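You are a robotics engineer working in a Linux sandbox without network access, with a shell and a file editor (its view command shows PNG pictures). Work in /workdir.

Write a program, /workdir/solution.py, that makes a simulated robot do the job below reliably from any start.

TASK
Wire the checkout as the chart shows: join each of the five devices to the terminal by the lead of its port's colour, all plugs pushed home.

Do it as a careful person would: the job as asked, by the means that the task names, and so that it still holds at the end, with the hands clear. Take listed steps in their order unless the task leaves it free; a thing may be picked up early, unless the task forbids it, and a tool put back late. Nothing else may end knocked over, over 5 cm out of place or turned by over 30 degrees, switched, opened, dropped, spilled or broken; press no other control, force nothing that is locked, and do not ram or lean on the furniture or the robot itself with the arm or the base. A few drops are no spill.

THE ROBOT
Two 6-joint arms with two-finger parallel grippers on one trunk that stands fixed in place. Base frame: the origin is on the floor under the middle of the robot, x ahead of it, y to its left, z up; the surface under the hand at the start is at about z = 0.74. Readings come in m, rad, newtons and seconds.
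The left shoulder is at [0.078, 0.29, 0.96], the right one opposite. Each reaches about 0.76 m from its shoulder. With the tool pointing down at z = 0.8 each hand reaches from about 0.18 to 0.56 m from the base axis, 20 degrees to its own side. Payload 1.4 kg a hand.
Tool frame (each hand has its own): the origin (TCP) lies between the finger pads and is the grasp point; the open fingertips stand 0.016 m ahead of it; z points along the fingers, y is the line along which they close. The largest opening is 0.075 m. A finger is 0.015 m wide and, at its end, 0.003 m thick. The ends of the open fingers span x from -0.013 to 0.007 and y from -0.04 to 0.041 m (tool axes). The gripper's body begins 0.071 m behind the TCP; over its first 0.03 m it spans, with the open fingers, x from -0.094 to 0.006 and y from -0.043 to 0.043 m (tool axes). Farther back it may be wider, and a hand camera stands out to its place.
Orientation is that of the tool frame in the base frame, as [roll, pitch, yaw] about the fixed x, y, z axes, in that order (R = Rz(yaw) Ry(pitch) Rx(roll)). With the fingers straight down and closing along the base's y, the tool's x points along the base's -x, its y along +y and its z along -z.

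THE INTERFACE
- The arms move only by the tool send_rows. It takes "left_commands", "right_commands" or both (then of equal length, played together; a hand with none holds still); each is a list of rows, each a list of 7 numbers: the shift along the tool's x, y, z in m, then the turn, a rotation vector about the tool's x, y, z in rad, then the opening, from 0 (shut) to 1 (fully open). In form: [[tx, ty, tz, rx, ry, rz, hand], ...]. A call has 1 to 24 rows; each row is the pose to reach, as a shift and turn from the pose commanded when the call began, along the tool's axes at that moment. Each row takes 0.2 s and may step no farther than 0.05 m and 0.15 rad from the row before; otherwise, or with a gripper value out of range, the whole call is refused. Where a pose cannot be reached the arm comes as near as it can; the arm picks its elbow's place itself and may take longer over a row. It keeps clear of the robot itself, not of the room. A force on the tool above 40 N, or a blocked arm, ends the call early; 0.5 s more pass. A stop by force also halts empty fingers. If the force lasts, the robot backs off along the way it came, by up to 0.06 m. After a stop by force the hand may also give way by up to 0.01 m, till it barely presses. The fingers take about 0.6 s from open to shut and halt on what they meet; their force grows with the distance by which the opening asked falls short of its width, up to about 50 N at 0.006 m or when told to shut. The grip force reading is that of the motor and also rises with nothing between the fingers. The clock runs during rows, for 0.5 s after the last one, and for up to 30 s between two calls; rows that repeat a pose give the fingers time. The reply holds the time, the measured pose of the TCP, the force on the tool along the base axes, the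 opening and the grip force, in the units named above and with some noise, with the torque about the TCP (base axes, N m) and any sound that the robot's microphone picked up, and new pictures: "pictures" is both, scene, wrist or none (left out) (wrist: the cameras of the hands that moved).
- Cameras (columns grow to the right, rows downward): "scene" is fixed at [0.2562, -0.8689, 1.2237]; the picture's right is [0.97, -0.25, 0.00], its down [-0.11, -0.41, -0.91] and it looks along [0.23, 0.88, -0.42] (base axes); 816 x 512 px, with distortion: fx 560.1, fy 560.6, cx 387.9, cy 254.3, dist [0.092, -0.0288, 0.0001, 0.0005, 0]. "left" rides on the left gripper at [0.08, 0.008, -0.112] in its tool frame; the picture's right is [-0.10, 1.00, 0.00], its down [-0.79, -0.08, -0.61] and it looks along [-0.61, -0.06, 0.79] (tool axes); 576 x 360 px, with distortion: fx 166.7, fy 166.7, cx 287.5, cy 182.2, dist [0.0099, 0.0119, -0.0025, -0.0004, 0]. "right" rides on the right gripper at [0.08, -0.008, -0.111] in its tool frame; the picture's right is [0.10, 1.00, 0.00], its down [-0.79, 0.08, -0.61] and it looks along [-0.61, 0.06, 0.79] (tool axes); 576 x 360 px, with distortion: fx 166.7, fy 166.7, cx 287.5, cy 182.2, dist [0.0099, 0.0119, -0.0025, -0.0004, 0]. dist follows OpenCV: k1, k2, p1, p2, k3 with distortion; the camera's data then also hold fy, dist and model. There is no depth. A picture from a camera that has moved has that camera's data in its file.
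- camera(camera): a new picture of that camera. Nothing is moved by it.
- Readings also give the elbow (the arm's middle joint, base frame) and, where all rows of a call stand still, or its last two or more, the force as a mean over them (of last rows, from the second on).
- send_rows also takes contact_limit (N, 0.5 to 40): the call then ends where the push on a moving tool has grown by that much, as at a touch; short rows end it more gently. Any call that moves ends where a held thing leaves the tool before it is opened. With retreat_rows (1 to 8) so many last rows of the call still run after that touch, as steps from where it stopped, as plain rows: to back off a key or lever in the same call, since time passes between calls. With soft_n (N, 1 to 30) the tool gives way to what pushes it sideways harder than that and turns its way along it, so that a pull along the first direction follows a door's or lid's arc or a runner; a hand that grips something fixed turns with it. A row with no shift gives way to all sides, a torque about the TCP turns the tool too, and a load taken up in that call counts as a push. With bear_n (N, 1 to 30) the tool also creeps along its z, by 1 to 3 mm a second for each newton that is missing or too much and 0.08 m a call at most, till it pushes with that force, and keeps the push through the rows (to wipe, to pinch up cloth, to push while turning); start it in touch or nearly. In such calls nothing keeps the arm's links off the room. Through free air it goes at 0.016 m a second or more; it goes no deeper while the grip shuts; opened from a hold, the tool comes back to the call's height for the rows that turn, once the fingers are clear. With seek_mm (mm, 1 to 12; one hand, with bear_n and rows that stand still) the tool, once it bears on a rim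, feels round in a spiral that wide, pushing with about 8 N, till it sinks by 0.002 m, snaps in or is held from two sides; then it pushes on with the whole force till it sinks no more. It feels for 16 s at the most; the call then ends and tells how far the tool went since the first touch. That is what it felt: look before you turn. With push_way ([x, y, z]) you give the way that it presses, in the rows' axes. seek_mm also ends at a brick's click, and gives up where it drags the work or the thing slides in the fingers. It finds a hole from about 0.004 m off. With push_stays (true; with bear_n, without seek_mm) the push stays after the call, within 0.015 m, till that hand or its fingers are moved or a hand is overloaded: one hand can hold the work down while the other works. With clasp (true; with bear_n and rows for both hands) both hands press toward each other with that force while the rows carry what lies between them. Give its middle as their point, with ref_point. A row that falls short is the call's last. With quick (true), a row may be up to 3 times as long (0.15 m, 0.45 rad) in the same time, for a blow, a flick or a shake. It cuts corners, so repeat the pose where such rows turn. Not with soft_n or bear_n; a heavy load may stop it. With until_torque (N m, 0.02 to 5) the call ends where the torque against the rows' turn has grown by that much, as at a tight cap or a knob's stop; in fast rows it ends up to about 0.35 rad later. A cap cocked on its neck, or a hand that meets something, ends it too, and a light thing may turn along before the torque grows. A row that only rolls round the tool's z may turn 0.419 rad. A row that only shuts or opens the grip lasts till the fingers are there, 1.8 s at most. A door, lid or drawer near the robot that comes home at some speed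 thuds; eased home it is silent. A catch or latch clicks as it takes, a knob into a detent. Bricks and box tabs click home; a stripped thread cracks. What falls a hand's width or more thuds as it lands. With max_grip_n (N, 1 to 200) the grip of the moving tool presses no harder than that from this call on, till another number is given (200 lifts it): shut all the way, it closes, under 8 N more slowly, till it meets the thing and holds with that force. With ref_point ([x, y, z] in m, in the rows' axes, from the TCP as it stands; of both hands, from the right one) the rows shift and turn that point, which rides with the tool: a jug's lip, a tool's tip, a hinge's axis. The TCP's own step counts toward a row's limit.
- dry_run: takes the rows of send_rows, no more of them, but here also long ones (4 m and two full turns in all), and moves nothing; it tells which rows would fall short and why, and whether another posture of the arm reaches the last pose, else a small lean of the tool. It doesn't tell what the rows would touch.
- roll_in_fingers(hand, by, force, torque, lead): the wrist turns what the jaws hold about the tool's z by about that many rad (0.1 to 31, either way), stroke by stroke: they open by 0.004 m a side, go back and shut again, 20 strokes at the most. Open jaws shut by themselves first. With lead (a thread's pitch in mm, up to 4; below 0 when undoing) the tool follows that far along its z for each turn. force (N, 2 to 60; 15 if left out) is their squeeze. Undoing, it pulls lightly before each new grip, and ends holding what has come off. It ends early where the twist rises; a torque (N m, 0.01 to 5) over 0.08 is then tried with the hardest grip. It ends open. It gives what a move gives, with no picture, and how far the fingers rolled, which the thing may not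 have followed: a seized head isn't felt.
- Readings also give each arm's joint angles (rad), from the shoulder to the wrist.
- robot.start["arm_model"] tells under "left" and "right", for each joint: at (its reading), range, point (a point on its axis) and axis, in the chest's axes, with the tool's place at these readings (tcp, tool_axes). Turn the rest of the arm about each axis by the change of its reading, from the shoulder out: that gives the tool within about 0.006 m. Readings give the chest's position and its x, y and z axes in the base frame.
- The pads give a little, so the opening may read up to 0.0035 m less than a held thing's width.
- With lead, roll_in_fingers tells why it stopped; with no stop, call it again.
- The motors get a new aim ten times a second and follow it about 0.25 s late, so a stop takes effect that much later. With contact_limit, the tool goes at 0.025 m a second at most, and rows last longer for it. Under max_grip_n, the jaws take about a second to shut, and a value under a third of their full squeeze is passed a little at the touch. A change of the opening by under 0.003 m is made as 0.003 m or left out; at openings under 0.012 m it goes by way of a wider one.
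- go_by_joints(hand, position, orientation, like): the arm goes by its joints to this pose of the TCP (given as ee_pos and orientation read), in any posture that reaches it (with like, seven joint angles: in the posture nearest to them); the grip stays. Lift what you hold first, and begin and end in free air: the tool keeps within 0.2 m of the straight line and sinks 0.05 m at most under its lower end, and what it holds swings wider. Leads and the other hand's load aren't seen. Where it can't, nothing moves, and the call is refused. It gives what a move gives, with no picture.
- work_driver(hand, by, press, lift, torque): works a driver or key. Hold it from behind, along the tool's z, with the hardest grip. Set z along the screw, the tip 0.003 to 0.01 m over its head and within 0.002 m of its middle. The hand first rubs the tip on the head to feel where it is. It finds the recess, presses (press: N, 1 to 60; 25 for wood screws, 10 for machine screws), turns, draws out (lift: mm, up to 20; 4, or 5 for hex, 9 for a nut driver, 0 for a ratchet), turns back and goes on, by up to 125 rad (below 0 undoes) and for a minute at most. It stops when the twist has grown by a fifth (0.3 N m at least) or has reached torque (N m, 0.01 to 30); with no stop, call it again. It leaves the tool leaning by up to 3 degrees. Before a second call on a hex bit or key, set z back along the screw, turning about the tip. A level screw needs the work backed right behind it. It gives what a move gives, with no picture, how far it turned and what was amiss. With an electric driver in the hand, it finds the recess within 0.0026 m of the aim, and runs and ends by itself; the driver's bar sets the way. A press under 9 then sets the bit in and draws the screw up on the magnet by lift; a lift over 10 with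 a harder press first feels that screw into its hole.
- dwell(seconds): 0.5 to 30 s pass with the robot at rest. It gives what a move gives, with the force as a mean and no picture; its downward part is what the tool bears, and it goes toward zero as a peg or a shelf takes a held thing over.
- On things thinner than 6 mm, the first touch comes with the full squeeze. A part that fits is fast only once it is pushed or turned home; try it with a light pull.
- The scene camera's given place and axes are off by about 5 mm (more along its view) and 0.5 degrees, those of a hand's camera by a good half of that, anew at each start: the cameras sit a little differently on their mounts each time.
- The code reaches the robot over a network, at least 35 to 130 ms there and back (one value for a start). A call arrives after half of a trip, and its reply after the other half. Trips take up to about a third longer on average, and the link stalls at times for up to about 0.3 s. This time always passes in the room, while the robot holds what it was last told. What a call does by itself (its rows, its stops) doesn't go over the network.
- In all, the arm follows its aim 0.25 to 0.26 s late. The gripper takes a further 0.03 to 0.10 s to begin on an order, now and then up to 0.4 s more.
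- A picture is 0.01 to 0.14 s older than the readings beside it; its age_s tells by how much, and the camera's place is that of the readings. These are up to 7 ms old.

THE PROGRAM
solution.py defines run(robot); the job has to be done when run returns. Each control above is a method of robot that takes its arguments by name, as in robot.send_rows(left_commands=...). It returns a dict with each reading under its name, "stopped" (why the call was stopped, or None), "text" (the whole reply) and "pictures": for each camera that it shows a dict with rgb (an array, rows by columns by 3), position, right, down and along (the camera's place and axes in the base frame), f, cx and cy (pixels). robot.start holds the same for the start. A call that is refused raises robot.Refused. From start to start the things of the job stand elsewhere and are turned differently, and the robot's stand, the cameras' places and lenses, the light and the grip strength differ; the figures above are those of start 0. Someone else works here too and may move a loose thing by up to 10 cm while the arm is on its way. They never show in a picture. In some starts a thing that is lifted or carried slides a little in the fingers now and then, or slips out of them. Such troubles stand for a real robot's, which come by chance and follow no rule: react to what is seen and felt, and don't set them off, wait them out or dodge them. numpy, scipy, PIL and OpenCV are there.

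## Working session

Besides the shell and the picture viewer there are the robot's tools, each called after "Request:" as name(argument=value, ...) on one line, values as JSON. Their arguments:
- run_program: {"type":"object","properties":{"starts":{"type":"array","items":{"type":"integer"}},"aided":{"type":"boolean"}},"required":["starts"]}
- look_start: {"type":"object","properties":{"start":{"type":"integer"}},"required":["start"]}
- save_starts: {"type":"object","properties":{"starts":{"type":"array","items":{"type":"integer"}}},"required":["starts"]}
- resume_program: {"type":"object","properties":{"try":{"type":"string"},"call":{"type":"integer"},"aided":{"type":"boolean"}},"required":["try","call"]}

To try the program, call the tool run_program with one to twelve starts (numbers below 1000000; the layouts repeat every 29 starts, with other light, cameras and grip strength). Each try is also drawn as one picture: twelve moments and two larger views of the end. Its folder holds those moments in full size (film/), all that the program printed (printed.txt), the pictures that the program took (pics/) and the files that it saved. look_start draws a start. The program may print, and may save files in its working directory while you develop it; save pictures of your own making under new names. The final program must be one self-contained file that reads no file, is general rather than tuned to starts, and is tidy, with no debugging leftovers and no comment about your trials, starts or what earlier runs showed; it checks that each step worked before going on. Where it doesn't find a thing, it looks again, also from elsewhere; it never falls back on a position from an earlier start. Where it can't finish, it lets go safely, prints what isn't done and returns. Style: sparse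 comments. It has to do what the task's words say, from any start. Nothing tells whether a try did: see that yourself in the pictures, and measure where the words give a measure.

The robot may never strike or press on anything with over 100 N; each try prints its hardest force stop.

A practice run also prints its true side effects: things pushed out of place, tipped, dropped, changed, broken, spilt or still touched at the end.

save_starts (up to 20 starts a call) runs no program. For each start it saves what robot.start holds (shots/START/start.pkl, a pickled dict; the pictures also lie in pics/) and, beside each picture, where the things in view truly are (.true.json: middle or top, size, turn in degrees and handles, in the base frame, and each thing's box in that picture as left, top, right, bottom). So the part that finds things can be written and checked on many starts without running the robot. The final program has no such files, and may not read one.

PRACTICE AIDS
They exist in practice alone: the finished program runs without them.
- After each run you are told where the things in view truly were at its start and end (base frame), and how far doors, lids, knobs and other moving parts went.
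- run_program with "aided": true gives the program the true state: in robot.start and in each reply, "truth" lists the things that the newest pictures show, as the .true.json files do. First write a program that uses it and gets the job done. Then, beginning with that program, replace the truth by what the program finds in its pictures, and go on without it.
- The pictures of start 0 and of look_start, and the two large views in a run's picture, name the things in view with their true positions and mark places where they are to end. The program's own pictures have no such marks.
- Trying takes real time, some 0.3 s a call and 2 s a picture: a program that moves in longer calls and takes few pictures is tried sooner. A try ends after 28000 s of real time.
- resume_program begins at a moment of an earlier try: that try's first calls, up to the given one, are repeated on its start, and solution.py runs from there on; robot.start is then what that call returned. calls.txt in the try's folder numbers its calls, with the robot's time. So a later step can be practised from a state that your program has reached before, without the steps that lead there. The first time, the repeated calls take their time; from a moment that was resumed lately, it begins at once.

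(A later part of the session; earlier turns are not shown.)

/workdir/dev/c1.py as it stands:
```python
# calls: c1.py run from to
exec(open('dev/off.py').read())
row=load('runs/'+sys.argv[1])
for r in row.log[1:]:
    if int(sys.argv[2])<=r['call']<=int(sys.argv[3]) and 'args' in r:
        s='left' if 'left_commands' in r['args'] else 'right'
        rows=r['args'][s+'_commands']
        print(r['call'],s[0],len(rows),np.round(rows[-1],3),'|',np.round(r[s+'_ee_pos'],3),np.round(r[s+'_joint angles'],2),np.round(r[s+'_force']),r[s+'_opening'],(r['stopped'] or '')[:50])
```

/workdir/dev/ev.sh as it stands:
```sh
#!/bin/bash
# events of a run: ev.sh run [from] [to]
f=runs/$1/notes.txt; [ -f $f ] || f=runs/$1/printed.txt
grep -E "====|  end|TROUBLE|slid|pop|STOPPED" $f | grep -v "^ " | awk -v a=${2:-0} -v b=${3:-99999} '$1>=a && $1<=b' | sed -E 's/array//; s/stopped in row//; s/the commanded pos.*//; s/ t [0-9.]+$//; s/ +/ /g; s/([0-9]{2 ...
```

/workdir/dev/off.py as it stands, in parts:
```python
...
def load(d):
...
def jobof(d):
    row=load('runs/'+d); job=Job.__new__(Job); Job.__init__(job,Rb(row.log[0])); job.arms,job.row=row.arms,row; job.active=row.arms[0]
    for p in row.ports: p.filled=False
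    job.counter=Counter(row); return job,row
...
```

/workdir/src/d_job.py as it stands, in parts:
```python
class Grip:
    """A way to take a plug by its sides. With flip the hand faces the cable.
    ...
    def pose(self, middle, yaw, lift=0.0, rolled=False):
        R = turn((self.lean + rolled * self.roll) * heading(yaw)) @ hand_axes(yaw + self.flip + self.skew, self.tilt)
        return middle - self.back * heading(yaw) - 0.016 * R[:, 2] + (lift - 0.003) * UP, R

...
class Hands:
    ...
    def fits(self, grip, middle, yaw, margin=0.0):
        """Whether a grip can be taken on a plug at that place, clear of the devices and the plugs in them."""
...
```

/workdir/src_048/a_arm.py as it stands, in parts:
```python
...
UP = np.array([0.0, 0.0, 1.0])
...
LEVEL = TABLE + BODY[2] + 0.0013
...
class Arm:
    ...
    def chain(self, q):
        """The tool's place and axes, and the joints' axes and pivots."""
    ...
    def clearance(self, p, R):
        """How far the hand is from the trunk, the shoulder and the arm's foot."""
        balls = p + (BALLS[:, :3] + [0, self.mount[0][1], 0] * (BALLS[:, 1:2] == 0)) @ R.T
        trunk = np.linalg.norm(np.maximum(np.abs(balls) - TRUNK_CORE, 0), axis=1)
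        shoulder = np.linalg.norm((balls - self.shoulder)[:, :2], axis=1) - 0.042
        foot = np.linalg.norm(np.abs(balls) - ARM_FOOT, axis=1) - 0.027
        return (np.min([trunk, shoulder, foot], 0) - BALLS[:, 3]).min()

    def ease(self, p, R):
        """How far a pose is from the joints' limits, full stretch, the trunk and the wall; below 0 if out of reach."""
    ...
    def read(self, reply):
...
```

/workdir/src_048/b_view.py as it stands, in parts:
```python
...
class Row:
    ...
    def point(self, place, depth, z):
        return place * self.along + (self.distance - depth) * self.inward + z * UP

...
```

Request:
run_program(starts=[314,343,372,401,430,355], aided=true)

```text
start 314: the program ran to its end; ended at 962 s after 748 calls; force stops 0; side effects: none; picture: runs/049_start314/film.png
truly, at the start (base frame, m): blue lead middle [0.251, 0.365, 0.743]; blue plug middle [0.243, 0.429, 0.748], turned -49.0 degrees; blue plug middle [0.314, 0.348, 0.748], turned -49.0 degrees; red lead middle [0.331, 0.223, 0.743]; red plug middle [0.305, 0.283, 0.748], turned -34.0 degrees; red plug middle [0.395, 0.223, 0.748], turned -34.0 degrees; green lead middle [0.122, 0.524, 0.743]; green plug middle [0.102, 0.585, 0.748], turned -39.0 degrees; green plug middle [0.186, 0.517, 0.748], turned -39.0 degrees; yellow lead middle [0.481, -0.008, 0.743]; yellow plug middle [0.499, 0.053, 0.748], turned -74.0 degrees; yellow plug middle [0.528, -0.051, 0.748], turned -74.0 degrees; white lead middle [0.483, 0.141, 0.743]; white plug middle [0.454, 0.199, 0.748], turned -29.0 degrees; white plug middle [0.549, 0.147, 0.748], turned -29.0 degrees; wiring chart middle [0.584, 0.541, 0.873], turned -46.0 degrees
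truly, at the end (base frame, m): blue lead middle [0.242, 0.399, 0.767]; blue plug middle [0.371, 0.352, 0.774], turned -46.0 degrees; blue plug middle [0.224, 0.499, 0.774], turned -44.0 degrees; red lead middle [0.291, 0.372, 0.773]; red plug middle [0.344, 0.376, 0.774], turned -45.0 degrees; red plug middle [0.294, 0.425, 0.774], turned -44.0 degrees; green lead middle [0.431, 0.235, 0.761]; green plug middle [0.421, 0.299, 0.774], turned -45.0 degrees; green plug middle [0.498, 0.222, 0.774], turned -45.0 degrees; yellow lead middle [0.441, 0.212, 0.765]; yellow plug middle [0.395, 0.324, 0.774], turned -44.0 degrees; yellow plug middle [0.554, 0.166, 0.774], turned -47.0 degrees; white lead middle [0.495, 0.157, 0.766]; white plug middle [0.448, 0.275, 0.774], turned -45.0 degrees; white plug middle [0.613, 0.111, 0.774], turned -45.0 degrees; wiring chart middle [0.584, 0.541, 0.873], turned -46.0 degrees
All ten plugs are home.
cpu 56.216079914 FILLED 10 {'red': 0, 'blue': 3, 'green': 1, 'yellow': 0, 'white': 0}

start 343: the program ran to its end; ended at 1808 s after 1353 calls; force stops 0; side effects: none; picture: runs/049_start343/film.png
truly, at the start (base frame, m): blue lead middle [0.251, 0.365, 0.743]; blue plug middle [0.243, 0.429, 0.748], turned -49.0 degrees; blue plug middle [0.314, 0.348, 0.748], turned -49.0 degrees; red lead middle [0.331, 0.223, 0.743]; red plug middle [0.305, 0.283, 0.748], turned -34.0 degrees; red plug middle [0.395, 0.223, 0.748], turned -34.0 degrees; green lead middle [0.122, 0.524, 0.743]; green plug middle [0.102, 0.585, 0.748], turned -39.0 degrees; green plug middle [0.186, 0.517, 0.748], turned -39.0 degrees; yellow lead middle [0.481, -0.008, 0.743]; yellow plug middle [0.499, 0.053, 0.748], turned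 -74.0 degrees; yellow plug middle [0.528, -0.051, 0.748], turned -74.0 degrees; white lead middle [0.483, 0.141, 0.743]; white plug middle [0.454, 0.199, 0.748], turned -29.0 degrees; white plug middle [0.549, 0.147, 0.748], turned -29.0 degrees; orange t-shirt middle [0.756, -0.104, 0.766], its own corners (two of the hem, then the upper outer ends) [[0.749, -0.086, 0.741], [0.732, -0.151, 0.741], [0.721, -0.192, 0.745], [0.76, -0.005, 0.741]], the middle of its top edge [0.675, -0.185, 0.741], 24% lying open
truly, at the end (base frame, m): blue lead middle [0.24, 0.4, 0.766]; blue plug middle [0.371, 0.352, 0.774], turned -46.0 degrees; blue plug middle [0.223, 0.499, 0.775], turned -44.0 degrees; red lead middle [0.291, 0.372, 0.774]; red plug middle [0.344, 0.376, 0.774], turned -45.0 degrees; red plug middle [0.294, 0.426, 0.774], turned -45.0 degrees; green lead middle [0.426, 0.228, 0.758]; green plug middle [0.42, 0.299, 0.775], turned -47.0 degrees; green plug middle [0.498, 0.222, 0.774], turned -44.0 degrees; yellow lead middle [0.46, 0.199, 0.759]; yellow plug middle [0.351, 0.279, 0.752], turned 156.0 degrees; yellow plug middle [0.554, 0.165, 0.774], turned -44.0 degrees; white lead middle [0.5, 0.157, 0.762]; white plug middle [0.448, 0.275, 0.774], turned -45.0 degrees; white plug middle [0.613, 0.111, 0.774], turned -46.0 degrees; wiring chart middle [0.584, 0.541, 0.873], turned -46.0 degrees
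A look at the counter failed: the left arm was stopped: a pose was out of reach
A look at the counter failed: the left arm was stopped: a pose was out of reach
A look at the counter failed: the left arm was stopped: a pose was out of reach
A look at the counter failed: the left arm was stopped: a pose was out of reach
A look at the counter failed: the left arm was stopped: a pose was out of reach
A look at the counter failed: the left arm was stopped: a pose was out of reach
A look at the counter failed: the left arm was stopped: a pose was out of reach
A look at the counter failed: the left arm was stopped: a pose was out of reach
A look at the counter failed: the left arm was stopped: a pose was out of reach
A look at the counter failed: the left arm was stopped: a pose was out of reach
A look at the counter failed: the left arm was stopped: a pose was out of reach
The left hand is not back at rest: the left arm was stopped: a pose was out of reach
Not wired: the yellow lead.
cpu 171.099720882 FILLED 9 {'red': 0, 'blue': 0, 'green': 4, 'yellow': 10, 'white': 1}

start 372: the program ran to its end; ended at 877 s after 694 calls; force stops 0; side effects: none; picture: runs/049_start372/film.png
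truly, at the start (base frame, m): blue lead middle [0.251, 0.365, 0.743]; blue plug middle [0.243, 0.429, 0.748], turned -49.0 degrees; blue plug middle [0.314, 0.348, 0.748], turned -49.0 degrees; red lead middle [0.331, 0.223, 0.743]; red plug middle [0.305, 0.283, 0.748], turned -34.0 degrees; red plug middle [0.395, 0.223, 0.748], turned -34.0 degrees; green lead middle [0.122, 0.524, 0.743]; green plug middle [0.102, 0.585, 0.748], turned -39.0 degrees; green plug middle [0.186, 0.517, 0.748], turned -39.0 degrees; yellow lead middle [0.481, -0.008, 0.743]; yellow plug middle [0.499, 0.053, 0.748], turned -74.0 degrees; yellow plug middle [0.528, -0.051, 0.748], turned -74.0 degrees; white lead middle [0.483, 0.141, 0.743]; white plug middle [0.454, 0.199, 0.748], turned -29.0 degrees; white plug middle [0.549, 0.147, 0.748], turned -29.0 degrees; wiring chart middle [0.584, 0.541, 0.873], turned -46.0 degrees
truly, at the end (base frame, m): blue lead middle [0.24, 0.399, 0.763]; blue plug middle [0.371, 0.352, 0.774], turned -46.0 degrees; blue plug middle [0.223, 0.499, 0.774], turned -45.0 degrees; red lead middle [0.258, 0.36, 0.762]; red plug middle [0.344, 0.376, 0.774], turned -45.0 degrees; red plug middle [0.294, 0.426, 0.774], turned -45.0 degrees; green lead middle [0.431, 0.236, 0.761]; green plug middle [0.421, 0.299, 0.774], turned -45.0 degrees; green plug middle [0.498, 0.222, 0.774], turned -45.0 degrees; yellow lead middle [0.441, 0.212, 0.766]; yellow plug middle [0.395, 0.324, 0.774], turned -44.0 degrees; yellow plug middle [0.554, 0.166, 0.774], turned -47.0 degrees; white lead middle [0.495, 0.157, 0.767]; white plug middle [0.448, 0.275, 0.774], turned -45.0 degrees; white plug middle [0.613, 0.111, 0.774], turned -45.0 degrees; wiring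 chart middle [0.584, 0.541, 0.873], turned -46.0 degrees
All ten plugs are home.
cpu 48.738677498 FILLED 10 {'red': 1, 'blue': 0, 'green': 0, 'yellow': 0, 'white': 0}

start 401: the program ran to its end; ended at 856 s after 657 calls; force stops 0; side effects: none; picture: runs/049_start401/film.png
truly, at the start (base frame, m): blue lead middle [0.251, 0.365, 0.743]; blue plug middle [0.243, 0.429, 0.748], turned -49.0 degrees; blue plug middle [0.314, 0.348, 0.748], turned -49.0 degrees; red lead middle [0.331, 0.223, 0.743]; red plug middle [0.305, 0.283, 0.748], turned -34.0 degrees; red plug middle [0.395, 0.223, 0.748], turned -34.0 degrees; green lead middle [0.122, 0.524, 0.743]; green plug middle [0.102, 0.585, 0.748], turned -39.0 degrees; green plug middle [0.186, 0.517, 0.748], turned -39.0 degrees; yellow lead middle [0.481, -0.008, 0.743]; yellow plug middle [0.499, 0.053, 0.748], turned -74.0 degrees; yellow plug middle [0.528, -0.051, 0.748], turned -74.0 degrees; white lead middle [0.483, 0.141, 0.743]; white plug middle [0.454, 0.199, 0.748], turned -29.0 degrees; white plug middle [0.549, 0.147, 0.748], turned -29.0 degrees; wiring chart middle [0.584, 0.541, 0.873], turned -46.0 degrees
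truly, at the end (base frame, m): blue lead middle [0.24, 0.4, 0.764]; blue plug middle [0.371, 0.352, 0.774], turned -45.0 degrees; blue plug middle [0.223, 0.498, 0.774], turned -45.0 degrees; red lead middle [0.291, 0.372, 0.772]; red plug middle [0.344, 0.376, 0.774], turned -45.0 degrees; red plug middle [0.294, 0.426, 0.773], turned -45.0 degrees; green lead middle [0.431, 0.235, 0.761]; green plug middle [0.421, 0.299, 0.774], turned -45.0 degrees; green plug middle [0.498, 0.222, 0.774], turned -45.0 degrees; yellow lead middle [0.442, 0.211, 0.765]; yellow plug middle [0.395, 0.324, 0.774], turned -44.0 degrees; yellow plug middle [0.554, 0.166, 0.774], turned -46.0 degrees; white lead middle [0.495, 0.157, 0.766]; white plug middle [0.448, 0.275, 0.774], turned -45.0 degrees; white plug middle [0.613, 0.111, 0.774], turned -45.0 degrees; wiring chart middle [0.584, 0.541, 0.873], turned -46.0 degrees
All ten plugs are home.
cpu 48.988507037 FILLED 10 {'red': 0, 'blue': 0, 'green': 0, 'yellow': 0, 'white': 0}

start 430: the program ran to its end; ended at 1117 s after 880 calls; force stops 0; side effects: none; picture: runs/049_start430/film.png
truly, at the start (base frame, m): blue lead middle [0.251, 0.365, 0.743]; blue plug middle [0.243, 0.429, 0.748], turned -49.0 degrees; blue plug middle [0.314, 0.348, 0.748], turned -49.0 degrees; red lead middle [0.331, 0.223, 0.743]; red plug middle [0.305, 0.283, 0.748], turned -34.0 degrees; red plug middle [0.395, 0.223, 0.748], turned -34.0 degrees; green lead middle [0.122, 0.524, 0.743]; green plug middle [0.102, 0.585, 0.748], turned -39.0 degrees; green plug middle [0.186, 0.517, 0.748], turned -39.0 degrees; yellow lead middle [0.481, -0.008, 0.743]; yellow plug middle [0.499, 0.053, 0.748], turned -74.0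 degrees; yellow plug middle [0.528, -0.051, 0.748], turned -74.0 degrees; white lead middle [0.483, 0.141, 0.743]; white plug middle [0.454, 0.199, 0.748], turned -29.0 degrees; white plug middle [0.549, 0.147, 0.748], turned -29.0 degrees; orange t-shirt middle [0.756, -0.104, 0.766], its own corners (two of the hem, then the upper outer ends) [[0.749, -0.086, 0.741], [0.732, -0.151, 0.741], [0.721, -0.192, 0.745], [0.76, -0.005, 0.741]], the middle of its top edge [0.675, -0.185, 0.741], 24% lying open
truly, at the end (base frame, m): blue lead middle [0.241, 0.4, 0.763]; blue plug middle [0.371, 0.352, 0.774], turned -45.0 degrees; blue plug middle [0.224, 0.499, 0.774], turned -44.0 degrees; red lead middle [0.291, 0.373, 0.774]; red plug middle [0.344, 0.376, 0.774], turned -45.0 degrees; red plug middle [0.294, 0.426, 0.774], turned -45.0 degrees; green lead middle [0.44, 0.223, 0.779]; green plug middle [0.497, 0.222, 0.774], turned 134.0 degrees; green plug middle [0.421, 0.299, 0.774], turned 135.0 degrees; yellow lead middle [0.441, 0.212, 0.766]; yellow plug middle [0.395, 0.325, 0.774], turned -45.0 degrees; yellow plug middle [0.553, 0.166, 0.774], turned -47.0 degrees; white lead middle [0.517, 0.157, 0.765]; white plug middle [0.448, 0.275, 0.774], turned -44.0 degrees; white plug middle [0.612, 0.111, 0.774], turned -46.0 degrees; wiring chart middle [0.584, 0.541, 0.873], turned -46.0 degrees
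All ten plugs are home.
cpu 129.299546415 FILLED 10 {'red': 0, 'blue': 0, 'green': 4, 'yellow': 0, 'white': 0}

start 355: the program ran to its end; ended at 1186 s after 970 calls; force stops 0; side effects: none; picture: runs/049_start355/film.png
truly, at the start (base frame, m): blue lead middle [0.284, 0.407, 0.743]; blue plug middle [0.28, 0.472, 0.748], turned -52.0 degrees; blue plug middle [0.346, 0.386, 0.748], turned -52.0 degrees; red lead middle [0.401, 0.29, 0.743]; red plug middle [0.386, 0.353, 0.748], turned -44.0 degrees; red plug middle [0.464, 0.279, 0.748], turned -43.0 degrees; green lead middle [0.147, 0.518, 0.743]; green plug middle [0.164, 0.58, 0.748], turned -72.0 degrees; green plug middle [0.197, 0.477, 0.748], turned -72.0 degrees; yellow lead middle [0.678, 0.075, 0.743]; yellow plug middle [0.632, 0.12, 0.748], turned -13.0 degrees; yellow plug middle [0.738, 0.1, 0.748], turned -9.0 degrees; white lead middle [0.53, 0.177, 0.743]; white plug middle [0.509, 0.238, 0.748], turned -37.0 degrees; white plug middle [0.596, 0.173, 0.748], turned -37.0 degrees; wiring chart middle [0.624, 0.553, 0.873], turned -48.0 degrees
truly, at the end (base frame, m): blue lead middle [0.276, 0.442, 0.763]; blue plug middle [0.406, 0.387, 0.774], turned -46.0 degrees; blue plug middle [0.259, 0.534, 0.774], turned -45.0 degrees; red lead middle [0.328, 0.409, 0.771]; red plug middle [0.38, 0.411, 0.774], turned -46.0 degrees; red plug middle [0.33, 0.461, 0.774], turned -45.0 degrees; green lead middle [0.466, 0.27, 0.761]; green plug middle [0.456, 0.334, 0.774], turned -44.0 degrees; green plug middle [0.533, 0.257, 0.774], turned -46.0 degrees; yellow lead middle [0.475, 0.246, 0.766]; yellow plug middle [0.431, 0.36, 0.774], turned -44.0 degrees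; yellow plug middle [0.589, 0.201, 0.774], turned -46.0 degrees; white lead middle [0.53, 0.192, 0.767]; white plug middle [0.483, 0.311, 0.774], turned -44.0 degrees; white plug middle [0.648, 0.146, 0.774], turned -45.0 degrees; wiring chart middle [0.624, 0.553, 0.873], turned -48.0 degrees
All ten plugs are home.
cpu 72.123874271 FILLED 10 {'red': 0, 'blue': 4, 'green': 0, 'yellow': 0, 'white': 0}
```

```bash
cd /workdir && dev/ev.sh 049_start343 | grep -v "slid\| end " | head -130
```

```text
38 shift red [-129 87] 15 left 0.6 -> (([-245, 160 ]), 0)
64 wire white [-291 35] 15 left 0.6 r -> -362.7
103 wire white [-222 63] 29 left 0.6 -> -130.5
139 wire yellow [-324 133] -29 left 0.6 -> -58.8
179 wire yellow [-161 217] -90 left 0.6 -> -283.6
232 shift red [-238 153] -16 left 0.6 -> (([-389, 176 ]), -57)
256 shift blue [14 59 ] -3 left 0.6 -> (([-197, 176 ]), 0)
282 shift green [224 26 ] 8 left 0.6 s -> (([-85, 112 ]), 0)
308 wire green [-83 116] 6 left 0.6 -> -203.7
346 wire green [-69 91] 42 left 0.6 -> -94.8
364 ['heard: pop']
443 TROUBLE the green plug did not go in
446 shift green [-83 141] 75 left 0.6 f -> (([-277, 192 ]), 0)
480 wire green [-258 170] 17 left 0.6 -> -95.0
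539 wire blue [-63 199] 18 left 0.6 -> -23.2
576 wire blue [-136 137] -73 left 0.23 -> 185.7
617 STOPPED 11 (left hand): the arm was blocked; 
621 wire red [-238 133] 10 left 0.6 -> 12.8
660 wire red [-98 110] -59 left 0.23 -> 84.0
711 TROUBLE the yellow plug cannot be moved
713 drag yellow left 0.1 [-0.1531 0.0511] -0.98 [-0.0064 0.0797]
729 shift yellow [-89 77] 107 left 0.6 f -> (([-277, 192 ]), 0)
742 ['heard: pop']
744 TROUBLE the fingers did not get round the yellow plug
756 wire white [-363 16] 0 left 0.6 r -> -363.9
775 shift yellow [-79 87 ] 112 left 0.6 f -> (([-277, 192 ]), 0)
815 shift yellow [-186 187] 78 left 0.6 f -> (([-277, 192 ]), 0)
827 roll -1
831 STOPPED short row 1 (row 1: the arm would meet the robot's body; short by 0.003 m and 0.0 rad)
834 TROUBLE the left arm was stopped: a pose was out of reach
837 shift yellow [-187 182] 77 left 0.6 f -> (([-277, 192 ]), 0)
849 roll -1
853 STOPPED short row 1 (row 1: the arm would meet the robot's body; short by 0.007 m and 0.0 rad)
856 TROUBLE the left arm was stopped: a pose was out of reach
860 shift yellow [-185 180] 70 left 0.6 f -> (([-277, 192 ]), 0)
872 roll -1
876 STOPPED short row 1 (row 1: the arm would meet the robot's body; short by 0.007 m and 0.0 rad)
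879 TROUBLE the left arm was stopped: a pose was out of reach
882 shift yellow [-181 181] 77 left 0.6 f -> (([-277, 192 ]), 0)
894 roll -1
898 STOPPED short row 1 (row 1: the arm would meet the robot's body; short by 0.005 m and 0.0 rad)
901 TROUBLE the left arm was stopped: a pose was out of reach
901 wire green [-198 122] 14 left 0.6 -> -94.9
904 TROUBLE the green plug is not where it was seen
915 TROUBLE no green plug was found
932 drag green left 0.6 [-0.2091 0.1857] 2.38 [0.0428 0.0676]
951 shift green [-128 110] 101 left 0.6 f -> (([-277, 192 ]), 0)
954 TROUBLE the green plug is not where it was seen
957 shift green [-169 140] 57 right 0.6 -> (([-165, 144 ]), 0)
995 wire green [-165 155] 26 left 0.6 -> -96.1
1108 wire yellow [-284 14] 0 left 0.6 -> -284.9
1120 ['heard: pop']
1134 wire yellow [-286 160] -36 left 0.6 -> -284.9
1173 TROUBLE the yellow plug cannot be moved
1175 drag yellow left 0.1 [-0.13 0.0909] -2 [-0.0175 0.0781]
1186 ['heard: pop']
1207 TROUBLE the white plug cannot be moved
1209 drag white left 0.1 [-0.172 0.096] -1 [-0.0307 0.0739]
1231 wire white [-154 110] 30 left 0.6 -> -131.7
1313 shift yellow [-62 102] 120 left 0.22 f -> (([-37, 80 ]), 29)
1316 shift yellow [-65 85] 110 left 0.6 f -> (([-277, 192 ]), 0)
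1327 roll -1
1338 STOPPED short row 3 (row 3: the arm would meet the robot's body; short by 0.006 m and 0.0 rad)
1340 STOPPED short row 1 (row 1: the arm would meet the robot's body; short by 0.007 m and 0.035 rad)
1340 TROUBLE the left arm was stopped: a pose was out of reach
1341 STOPPED short row 1 (row 1: the arm would meet the robot's body; short by 0.013 m and 0.035 rad)
1342 STOPPED short row 1 (row 1: the arm would meet the robot's body; short by 0.013 m and 0.035 rad)
1343 STOPPED short row 1 (row 1: the arm would meet the robot's body; short by 0.012 m and 0.035 rad)
1344 STOPPED short row 1 (row 1: the arm would meet the robot's body; short by 0.012 m and 0.035 rad)
1345 STOPPED short row 1 (row 1: the arm would meet the robot's body; short by 0.012 m and 0.035 rad)
1346 STOPPED short row 1 (row 1: the arm would meet the robot's body; short by 0.012 m and 0.035 rad)
1347 STOPPED short row 1 (row 1: the arm would meet the robot's body; short by 0.011 m and 0.017 rad)
1348 STOPPED short row 1 (row 1: the arm would meet the robot's body; short by 0.012 m and 0.035 rad)
1349 STOPPED short row 1 (row 1: the arm would meet the robot's body; short by 0.011 m and 0.035 rad)
1350 STOPPED short row 1 (row 1: the arm would meet the robot's body; short by 0.012 m and 0.017 rad)
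1351 STOPPED short row 1 (row 1: the arm would meet the robot's body; short by 0.012 m and 0.017 rad)
1351 TROUBLE no yellow plug was found
1352 STOPPED short row 1 (row 1: the arm would meet the robot's body; short by 0.012 m and 0.017 rad)
1352 TROUBLE the left arm was stopped: a pose was out of reach
1353 STOPPED short row 1 (row 1: the arm would meet the robot's body; short by 0.014 m and 0.017 rad)
```

```bash
cd /workdir && dev/ev.sh 049_start430 250 520 | grep -v "slid\| end " | head -50; echo; dev/ev.sh 049_start372 200 420 | grep -v "slid\| end " | head -50
```

```text
272 shift blue [12 60] -2 left 0.6 -> (([-225, 128 ]), 0)
298 shift green [331 34] 7 left 0.6 l -> (([-81, 112 ]), 0)
324 shift blue [-220 126] 15 left 0.6 -> (([-257, 128 ]), 0)
359 wire green [-79 123] 4 left 0.6 -> -204.4
374 TROUBLE the green plug stood on its side
381 wire green [-79 124] 0 left 0.6 -> -204.5
396 TROUBLE the green plug stood on its side
401 drag green left 0.0 [-0.0252 0.232 ] -2.11 [-0.0747 0.014 ]
420 wire green [-93 203] 13 left 0.6 -> -204.6
432 TROUBLE the fingers did not get round the green plug
434 wire green [-92 201] 16 left 0.6 -> -204.7
447 TROUBLE the fingers did not get round the green plug
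451 drag green left 0.6 [-0.1024 0.2262] -2.17 [-0.0532 0.01 ]
471 wire green [-146 201] 11 left 0.6 -> -204.8
474 shift green [-147 207] -168 left 0.6 -> (([-161, 128 ]), -57)
504 shift green [-147 138] 122 left 0.22 f -> (([-33, 80 ]), 29)

209 wire yellow [-172 180] -61 left 0.6 -> -282.6
264 shift red [-97 158] -11 right 0.6 -> (([-370, 176 ]), -29)
293 shift blue [12 59] -3 left 0.6 -> (([-242, 144 ]), 0)
319 shift green [222 24] 8 left 0.6 s -> (([-82, 112 ]), 0)
348 wire green [-81 113] 3 left 0.6 -> -204.5
386 wire green [-64 105] 52 left 0.23 -> -95.7
```

```bash
cd /workdir && awk '$1>=346 && $1<=372' runs/049_start343/notes.txt | cut -c1-260; cat dev/sh.py; python3 dev/sh.py 049_start343 346 351 358 365 443 446 | head
```

```text
346 look left 6 [-0.  -0.1 -0.3 -0.5  0.  -0.7]
346 plugs r:(-236 141 13),(-385 178 -47) b:(-63 200 16),(-194 175 3) g:(-70 92 42) y: w:
346 ==== wire green [-69.5  91.7] 42 left 0.6  -> -94.8 t 433.2
349 look left 4 [-0.   0.2 -0.6 -1.5 -0.8  0.2]
351 look left 2 [ 0.2 -0.1 -1.1 -1.4 -0.8 -0. ]
351 low [0.3539 0.2689 0.7491] 88.4 0.93
358 look left 2 [-0.5 -0.1 -0.5 -0.6  0.9  1.7]
358 shut [0.2 2.  1.2] 0.0183 lift 0.0
358 hold true 0 moved [ 0.5 -0.1 -0. ] [ 0.   0.  -0.3] tip [ 0.5 -0.3 -0. ] score 0.81 from tcp [  7.6  -0.1 -11.4] pitch -0.0
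358 covered
359 route 0.0 [[-83.0, 61.0, 811.0], [-79.0, 92.0, 811.0], [-75.0, 83.0, 811.0], [-70.0, 74.0, 811.0], [-66.0, 65.0, 811.0]]
361 look left 10 [ 0.1 -0.3  0.5 -0.1 -1.8 -0.5]
361 check true -2 moved [ 0.  -0.2 -0. ] [ 0.  0. -0.] tip [ 0.  -0.2 -0. ] score 0.76 from tcp [  7.6  -0.3 -11.4] pitch -2.4
364    ['heard: pop']
364   step [-22.5 -10.1   4.9] [-0.9 -2.2  0.4] [406. 268. 773.] -43.0 93
365   step [-13.5  -6.8   4.2] [-0.3 -1.8  0.6] [411. 278. 772.] -43.0 93
366   step [-7.5 -2.1  2.5] [-0.5 -0.5  0.1] [411. 286. 771.] -43.0 92
367 look left 9 [ 0.2 -0.3  0.  -0.6 -2.7  0.4]
368   step [-3.4 -2.2  1.8] [-0.4 -0.1  0.3] [414. 289. 771.] -43.0 92
369   step [-1.4  0.3  0.8] [-0.5  0.4 -0.2] [413. 292. 770.] -44.0 91
370   step [-0.5  0.5 -1.2] [-0.7  1.3 -0.3] [414. 293. 768.] -44.0 90
371   step [-0.4  0.7 -1.5] [-0.8  1.4 -0.2] [414. 293. 768.] -44.0 90
372   step [-0.1  0.7 -1.3] [-0.8  1.4 -0.2] [414. 293. 768.] -44.0 90
# show views by call: sh.py run calls...
exec(open('dev/off.py').read())
row=load('runs/'+sys.argv[1]); ims=[]
for c in map(int,sys.argv[2:]):
    c=min(row.by,key=lambda k:abs(k-c)); v=row.by[c]; im=np.clip(v.rgb[...,::-1]*1.1,0,255).astype(np.uint8).copy()
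    cv2.putText(im,str(c),(5,15),0,0.5,(0,255,255)); ims.append(im)
if len(ims)%2: ims.append(ims[0]*0)
cv2.imwrite('tmp/a.png',np.vstack([np.hstack(ims[i:i+2]) for i in range(0,len(ims),2)]))
```

View /workdir/tmp/a.png

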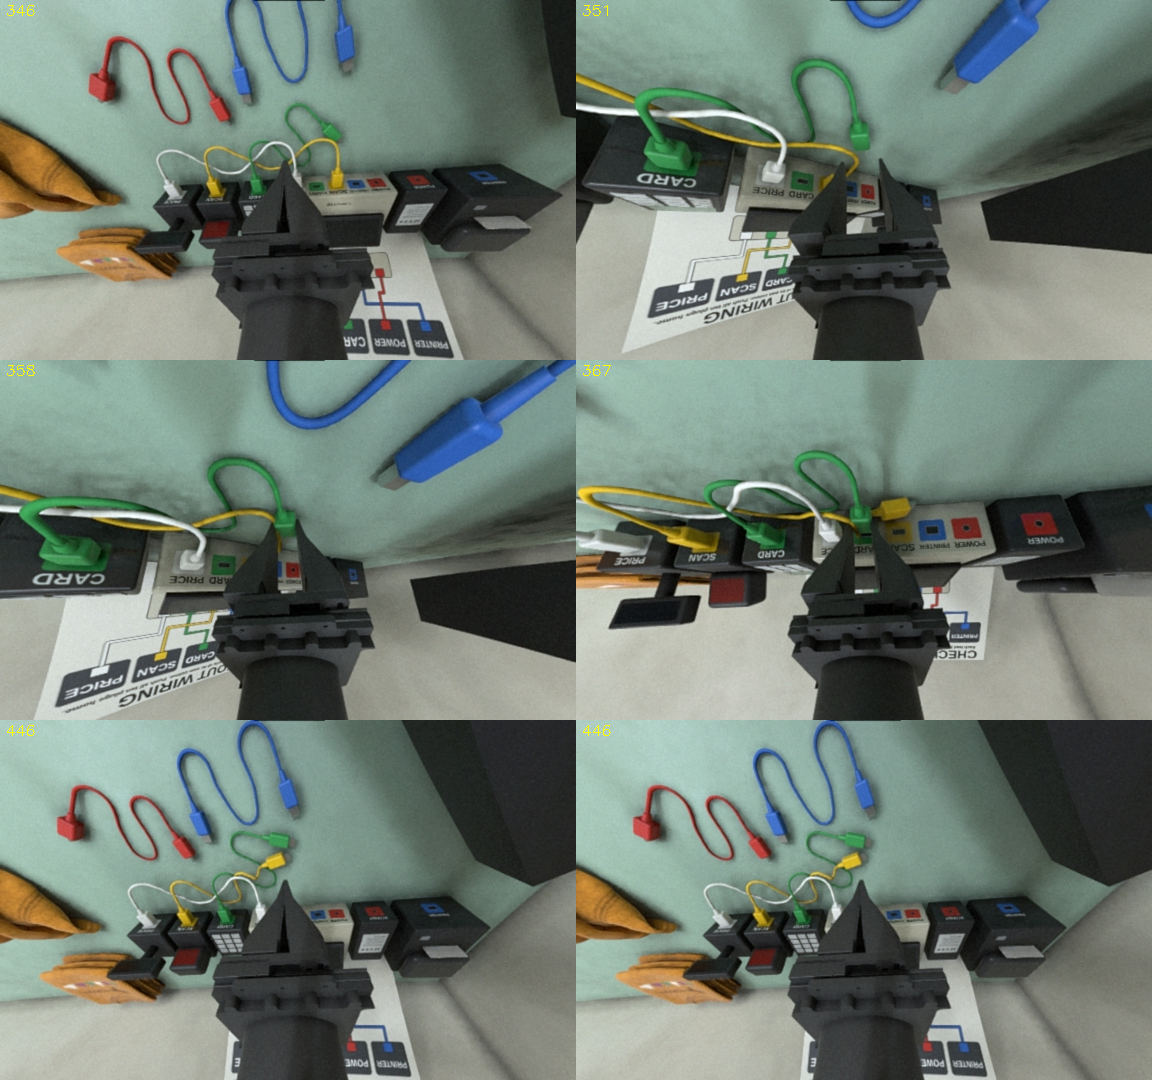

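```bash
cd /workdir && python3 dev/c1.py 049_start343 1326 1343 | cut -c1-220; cat > tmp/q.py <<'EOF'
exec(open('dev/off.py').read())
job,row=jobof('049_start343')
arm=job.arms[0]
for r in row.log[1:]:
    if r['call'] in (830,831,852,853,1337,1338,1340,1341,1350) and 'args' in r:
        arm.read(r); p,R,ax,pv=arm.chain(arm.q); print(r['call'],p,R[:,2],round(arm.clearance(p,R),3),'wrist',pv[4],pv[5],'elbow',pv[2]); 
        if r['call'] in (1338,1341): print(r['text'][:500])
EOF
python3 tmp/q.py | cut -c1-420
```

```text
1326 l 3 [-0.002 -0.001 -0.001 -0.001 -0.011 -0.009  0.   ] | [0.341 0.272 0.756] [-0.01  0.29  0.    2.67 -0.33  1.27 -0.48] [ 1.  1. -0.] 0.0153 
1327 l 1 [0. 0. 0. 0. 0. 0. 0.] | [0.341 0.272 0.756] [-0.01  0.29  0.    2.67 -0.33  1.27 -0.48] [2. 1. 0.] 0.0153 
1328 l 14 [-0.01  -0.007 -0.015 -0.799  0.032  0.553  0.   ] | [0.334 0.266 0.773] [ 0.64  0.62  0.    2.85 -1.08  2.38 -0.57] [ 0. -0.  4.] 0.0153 
1329 l 1 [ 0.002 -0.002  0.004 -0.014 -0.009  0.003  0.   ] | [0.337 0.266 0.77 ] [ 0.64  0.68  0.    2.85 -1.17  2.38 -0.6 ] [-1. -2.  4.] 0.015 
1330 l 1 [ 0.004 -0.005  0.004 -0.002  0.004 -0.002  0.   ] | [0.336 0.268 0.763] [ 0.64  0.73  0.    2.85 -1.22  2.38 -0.61] [-1. -1.  2.] 0.015 
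1331 l 1 [ 0.002 -0.003  0.003  0.001  0.005 -0.004  0.   ] | [0.338 0.267 0.759] [ 0.63  0.76  0.    2.83 -1.23  2.38 -0.6 ] [-0. -1.  2.] 0.015 
1332 l 1 [ 0.003 -0.003  0.001  0.001  0.002  0.002  0.   ] | [0.337 0.268 0.757] [ 0.63  0.77  0.    2.83 -1.24  2.38 -0.6 ] [-1. -4.  5.] 0.015 
1333 l 1 [ 0.001 -0.001  0.001 -0.    -0.003 -0.001  0.   ] | [0.337 0.268 0.757] [ 0.63  0.77  0.    2.83 -1.24  2.38 -0.6 ] [-2. -1.  3.] 0.015 
1334 l 1 [ 0.001 -0.001  0.001 -0.    -0.003 -0.001  0.   ] | [0.337 0.268 0.757] [ 0.63  0.77  0.    2.83 -1.24  2.38 -0.6 ] [-0. -1.  3.] 0.015 
1335 l 1 [ 0.001 -0.001  0.001 -0.    -0.003 -0.001  0.   ] | [0.337 0.268 0.757] [ 0.63  0.77  0.    2.83 -1.24  2.38 -0.6 ] [-1. -2.  3.] 0.015 
1336 l 1 [ 0.001 -0.001  0.    -0.    -0.003 -0.001  0.   ] | [0.337 0.269 0.757] [ 0.63  0.77  0.    2.83 -1.24  2.38 -0.6 ] [-0. -1.  2.] 0.015 
1337 l 3 [-0.01   0.005 -0.006  0.006  0.012 -0.008  0.32 ] | [0.337 0.266 0.764] [ 0.64  0.69  0.    2.82 -1.12  2.4  -0.57] [ 0.  2. -4.] 0.024 
1338 l 3 [ 0.008 -0.004 -0.028  0.012 -0.     0.033  0.32 ] | [0.316 0.26  0.77 ] [ 0.72  0.61  0.    2.86 -0.98  2.44 -0.49] [ 2.  0. -3.] 0.024 
1339 l 3 [-0.007  0.003 -0.004  0.008  0.016 -0.001  0.36 ] | [0.316 0.256 0.778] [ 0.74  0.53  0.    2.84 -0.84  2.45 -0.45] [ 1.  3. -3.] 0.027 
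1340 l 4 [-0.001  0.026 -0.019  0.02   0.038  0.039  0.36 ] | [0.314 0.257 0.781] [ 0.74  0.49  0.    2.84 -0.77  2.45 -0.44] [ 2.  3. -4.] 0.027 
1341 l 3 [-0.004  0.038 -0.028  0.02   0.038  0.035  0.36 ] | [0.314 0.257 0.781] [ 0.74  0.49  0.    2.84 -0.78  2.45 -0.44] [ 2.  2. -3.] 0.027 
1342 l 3 [-0.004  0.038 -0.028  0.02   0.038  0.035  0.36 ] | [0.314 0.257 0.781] [ 0.74  0.49  0.    2.84 -0.78  2.45 -0.44] [ 1.  2. -4.] 0.027 
1343 l 3 [-0.004  0.038 -0.028  0.02   0.039  0.035  0.36 ] | [0.314 0.257 0.781] [ 0.74  0.49  0.    2.84 -0.77  2.45 -0.44] [ 1.  2. -3.] 0.027 
830 [0.3552 0.1126 0.7679] [ 0.8527 -0.1491 -0.5006] 0.075 wrist [0.2282 0.0757 0.8948] [0.2436 0.09   0.8461] elbow [0.174  0.1478 1.1618]
831 [0.3565 0.1122 0.7652] [ 0.8584 -0.1539 -0.4893] 0.076 wrist [0.228  0.0766 0.8908] [0.2438 0.0903 0.8421] elbow [0.1778 0.1431 1.1565]
852 [0.3583 0.115  0.764 ] [ 0.8459 -0.185  -0.5003] 0.082 wrist [0.2307 0.0853 0.8917] [0.2459 0.0972 0.8422] elbow [0.1822 0.146  1.1563]
853 [0.3583 0.115  0.764 ] [ 0.8459 -0.185  -0.5003] 0.082 wrist [0.2307 0.0853 0.8917] [0.2459 0.0972 0.8422] elbow [0.1822 0.146  1.1563]
1337 [0.3373 0.2656 0.764 ] [ 0.8092  0.3165 -0.4951] 0.017 wrist [0.2477 0.1595 0.8856] [0.253  0.188  0.8412] elbow [0.2111 0.1867 1.1629]
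1338 [0.3165 0.2605 0.7704] [ 0.8003  0.3113 -0.5125] -0.002 wrist [0.2283 0.1513 0.8908] [0.2331 0.183  0.8485] elbow [0.1881 0.1866 1.1765]
t: 1795.7
left_ee_pos: [0.3165, 0.2605, 0.7704]
left_orientation: [2.129, 0.255, 2.098]
left_force: [2.1, 0.4, -3.3]
left_wrist_torque: [0.02, 0.07, -0.03]
left_opening: 0.024
left_gripper_force: 0.0
left_joint angles: [0.724, 0.609, 0.0, 2.862, -0.984, 2.44, -0.489]
left_elbow: [0.188, 0.187, 1.1768]
left hand out of reach, approached as far as the arm can: row 3 (row 3: the arm would meet the robot's body; short by 0.006 m and 0.0 rad)
right_ee_pos: [0.317, -0.343, 0.9724]
right_orientation: [
1340 [0.3142 0.2573 0.7808] [ 0.7797  0.3301 -0.5321] -0.003 wrist [0.2311 0.1437 0.9012] [0.2344 0.1775 0.8604] elbow [0.1666 0.2024 1.1927]
1341 [0.3142 0.2573 0.7808] [ 0.7797  0.3301 -0.5321] -0.003 wrist [0.2311 0.1437 0.9012] [0.2344 0.1775 0.8604] elbow [0.1666 0.2024 1.1927]
t: 1798.5
left_ee_pos: [0.3142, 0.2573, 0.7808]
left_orientation: [2.149, 0.23, 2.119]
left_force: [1.7, 1.7, -2.7]
left_wrist_torque: [-0.05, -0.02, -0.06]
left_opening: 0.027
left_gripper_force: 0.0
left_joint angles: [0.74, 0.492, 0.0, 2.836, -0.775, 2.45, -0.44]
left_elbow: [0.1671, 0.2018, 1.193]
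left hand out of reach, approached as far as the arm can: row 1 (row 1: the arm would meet the robot's body; short by 0.013 m and 0.035 rad)
right_ee_pos: [0.317, -0.343, 0.9724]
right_orientation:
1350 [0.3142 0.2571 0.7825] [ 0.7798  0.3295 -0.5324] -0.003 wrist [0.2311 0.1435 0.9029] [0.2343 0.1773 0.8621] elbow [0.1645 0.2042 1.1942]
```

```bash
cd /workdir && cat runs/04[3-9]_*/notes.txt | awk '$2=="shut"{for(i=1;i<=NF;i++) if($i=="lift") print $(i-1)}' | sort | uniq -c | tr '\n' ';'; echo; grep -c "heard: .*pop" runs/04[3-9]_*/notes.txt | grep -v ":0"; grep -E " shut .* 0.01(7[6-9]|8[0-9]*) lift" runs/04[3-9]_*/notes.txt | cut -c1-100
```

```text
      2 0.0148;      4 0.015;      2 0.0151;     14 0.0152;      1 0.0153;     23 0.0166;     93 0.0167;    267 0.0168;     57 0.0169;    100 0.017;    102 0.0171;     73 0.0172;     16 0.0173;      1 0.0174;      1 0.0175;      2 0.0176;      2 0.0177;      1 0.0179;      1 0.0183;      1 0.0212;      1 0.022;
runs/043_start111/notes.txt:1
runs/044_start53/notes.txt:1
runs/049_start343/notes.txt:4
runs/043_start36/notes.txt:83 shut [ 2.6 -1.7  6.3] 0.0177 lift 0.003
runs/043_start65/notes.txt:75 shut [ 4.1 -1.1  5.7] 0.0179 lift 0.003
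runs/045_start53/notes.txt:307 shut [2.4 0.5 5.8] 0.0176 lift 0.0
runs/046_start297/notes.txt:80 shut [ 0.4 -0.5  4.1] 0.0177 lift 0.003
runs/049_start343/notes.txt:358 shut [0.2 2.  1.2] 0.0183 lift 0.0
runs/049_start355/notes.txt:80 shut [ 2.7 -0.9  5. ] 0.0176 lift 0.003
```

```bash
cd /workdir && cat > dev/zoom.py <<'EOF'
# zoomed views round the fingers: zoom.py run calls...
exec(open('dev/off.py').read())
row=load('runs/'+sys.argv[1]); ims=[]
for c in map(int,sys.argv[2:]):
    c=min(row.by,key=lambda k:abs(k-c)); v=row.by[c]; im=np.clip(v.rgb[...,::-1]*1.2,0,255).astype(np.uint8)[90:230,188:388]
    im=cv2.resize(im,None,fx=3,fy=3,interpolation=cv2.INTER_CUBIC); cv2.putText(im,str(c),(5,15),0,0.5,(0,255,255)); ims.append(im)
if len(ims)%2: ims.append(ims[0]*0)
cv2.imwrite('tmp/a.png',np.vstack([np.hstack(ims[i:i+2]) for i in range(0,len(ims),2)]))
EOF
python3 dev/zoom.py 049_start343 349 358 361 367; python3 dev/c1.py 049_start343 352 366 | cut -c1-200
```

```text
352 l 1 [ 0.005 -0.001  0.009 -0.004  0.003  0.005  0.427] | [0.347 0.256 0.78 ] [0.35 0.49 0.   2.1  0.77 2.15 1.92] [-2.  0.  1.] 0.0321 
353 l 1 [ 0.003 -0.001  0.006 -0.001  0.004 -0.     0.427] | [0.348 0.256 0.774] [0.34 0.52 0.   2.1  0.75 2.15 1.91] [-0. -2.  2.] 0.0321 
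354 l 1 [ 0.004  0.     0.006 -0.003  0.002  0.001  0.427] | [0.347 0.257 0.768] [0.34 0.53 0.   2.12 0.72 2.15 1.91] [-1.  0.  2.] 0.0321 
355 l 1 [ 0.003 -0.001  0.003 -0.     0.004 -0.     0.427] | [0.349 0.257 0.764] [0.34 0.54 0.   2.12 0.7  2.15 1.91] [-1. -1.  2.] 0.0321 
356 l 1 [ 0.003  0.001  0.003 -0.005  0.001  0.004  0.427] | [0.347 0.258 0.76 ] [0.34 0.56 0.   2.12 0.7  2.15 1.91] [-1. -0.  2.] 0.0321 
357 l 3 [-0.001 -0.002 -0.003  0.008 -0.002 -0.012  0.   ] | [0.348 0.257 0.761] [0.34 0.55 0.   2.11 0.7  2.15 1.92] [ 0. -2.  2.] 0.0183 
358 l 1 [0. 0. 0. 0. 0. 0. 0.] | [0.348 0.257 0.761] [0.34 0.55 0.   2.11 0.7  2.15 1.92] [-0. -1.  2.] 0.0183 
359 l 3 [ 0.019 -0.    -0.016  0.001 -0.002 -0.     0.   ] | [0.352 0.247 0.766] [0.39 0.57 0.   2.06 0.77 2.18 2.01] [-1.  7.  2.] 0.0183 
360 l 18 [-0.061 -0.015 -0.013  0.448  0.024  0.641  0.   ] | [0.359 0.275 0.804] [0.24 0.21 0.   2.39 0.24 2.04 0.89] [ 3. -4. -1.] 0.0183 
361 l 1 [0. 0. 0. 0. 0. 0. 0.] | [0.359 0.275 0.804] [0.24 0.21 0.   2.39 0.24 2.05 0.89] [ 2. -4. -0.] 0.018 
362 l 2 [-0.017 -0.024  0.003 -0.008 -0.041 -0.049  0.   ] | [0.371 0.269 0.805] [0.25 0.26 0.   2.31 0.3  2.06 0.92] [-7.  2. -0.] 0.0168 
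363 l 3 [ 0.006 -0.008  0.023 -0.003 -0.018 -0.022  0.   ] | [0.377 0.268 0.784] [0.25 0.35 0.   2.3  0.24 2.07 0.94] [-6. -2.  7.] 0.0168 
364 l 1 [-0.004 -0.007  0.002  0.024 -0.025 -0.022  0.   ] | [0.4   0.264 0.788] [0.26 0.36 0.   2.3  0.13 2.08 0.95] [ 0. -1. -0.] 0.0168 
365 l 1 [-0.003  0.008  0.005 -0.022  0.024  0.023  0.   ] | [0.405 0.274 0.787] [0.22 0.37 0.   2.28 0.13 2.08 0.92] [-6.  1.  1.] 0.0168 
366 l 1 [-0.003  0.006  0.005 -0.013  0.027  0.019  0.   ] | [0.406 0.282 0.786] [0.19 0.38 0.   2.27 0.14 2.06 0.88] [-1. -3. -1.] 0.0168 
```

View /workdir/tmp/a.png

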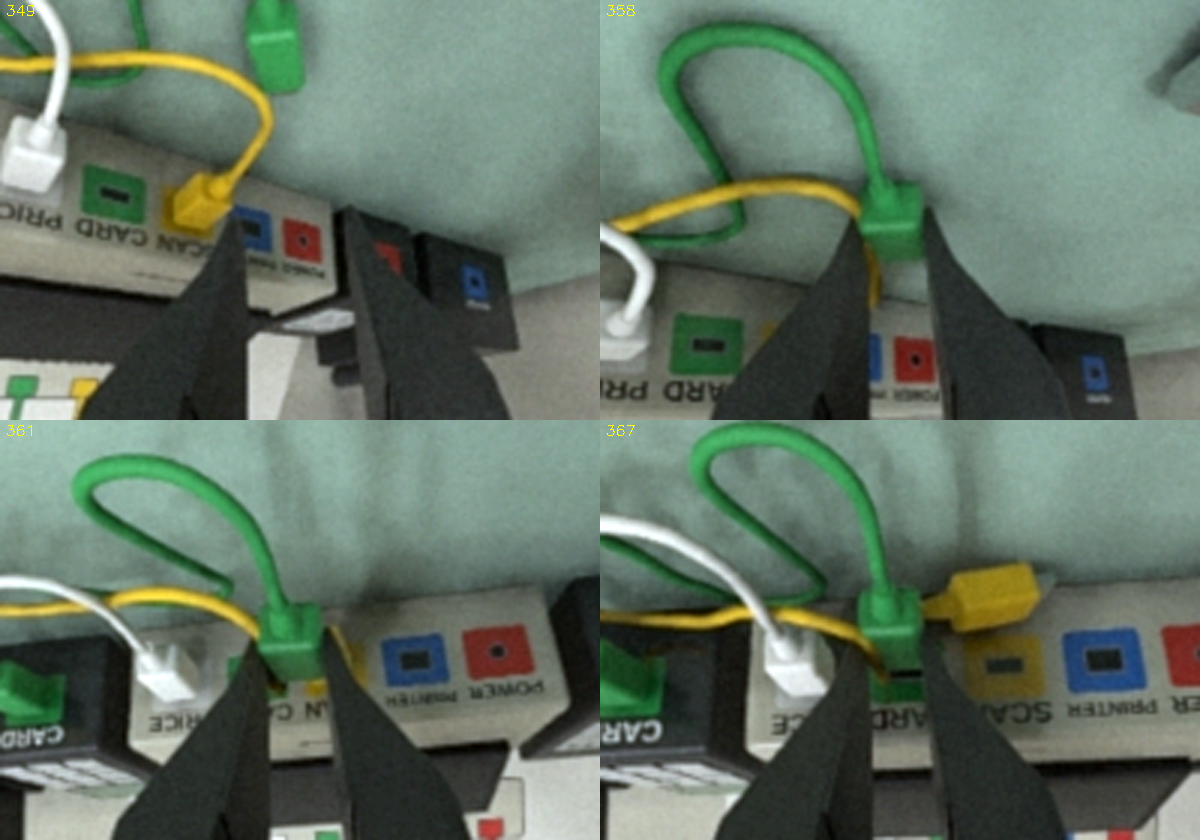

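```bash
cd /workdir && grep -E "^(29[0-9]) plugs" runs/049_start430/notes.txt | cut -c1-200; cat > tmp/q.py <<'EOF'
exec(open('dev/off.py').read())
import re
for d in ['049_start430','049_start343','049_start372','049_start401','049_start314','045_start24','045_start53','045_start82','045_start111']:
    job,row=jobof(d); arm=job.arms[0]
    L=[l for l in open('runs/'+d+'/notes.txt') if ' plugs ' in l]
    P=[tuple(map(float,m)) for l in L[:12] for m in re.findall(r'\((-?\d+) (-?\d+) (-?\d+)\)',l.split('g:')[1].split('y:')[0])]
    P=[p for p in P if 200<p[0]<250][-1]
    mid=row.point(P[0]/1000,P[1]/1000,LEVEL); yaw=row.yaw+np.radians(P[2])
    out=[]
    for skew in (0.5,0.65,-0.5):
        for tilt,back in ((0.72,0),(0.6,0),(0.45,0),(0.3,0),(0.45,0.006),(0.3,0.008)):
            g=Grip(arm,tilt,back,skew=skew); p,R=g.pose(mid,yaw)
            if job.fits(g,mid,yaw,-0.3): out.append('%.2f/%.2f/%d:%.2f'%(skew,tilt,back*1000,min(arm.ease(p+l*UP,R) for l in (0,0.06))))
    print(d,P,' '.join(out))
EOF
python3 tmp/q.py | cut -c1-320
```

```text
298 plugs r:(-366 179 -23),(-211 188 23) b:(-97 198 42),(-221 126 9) g:(223 24 11),(332 35 7) y: w:
049_start430 (223.0, 24.0, 11.0) 0.65/0.72/0:0.10 -0.50/0.72/0:-0.08 -0.50/0.60/0:-0.01 -0.50/0.45/6:-0.00
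049_start343 (225.0, 26.0, 8.0) 0.65/0.72/0:-0.13 -0.50/0.72/0:0.05 -0.50/0.60/0:0.11 -0.50/0.45/6:0.11
049_start372 (222.0, 25.0, 8.0) 0.65/0.72/0:-0.08 -0.50/0.72/0:0.04 -0.50/0.60/0:0.10 -0.50/0.45/6:0.09
049_start401 (224.0, 23.0, 7.0) 0.65/0.72/0:-0.10 -0.50/0.72/0:0.13 -0.50/0.60/0:0.18
049_start314 (221.0, 24.0, 7.0) 0.65/0.72/0:-0.11 -0.50/0.72/0:0.09 -0.50/0.60/0:0.15
045_start24 (223.0, 23.0, 6.0) 0.65/0.72/0:-0.17 -0.50/0.72/0:0.16 -0.50/0.60/0:0.23
045_start53 (227.0, 25.0, -172.0) 
045_start82 (227.0, 27.0, 7.0) 0.65/0.72/0:-0.21 0.65/0.60/0:-0.20 -0.50/0.72/0:0.11 -0.50/0.60/0:0.16 -0.50/0.45/6:0.16
045_start111 (224.0, 24.0, 4.0) -0.50/0.72/0:0.17 -0.50/0.60/0:0.25
```

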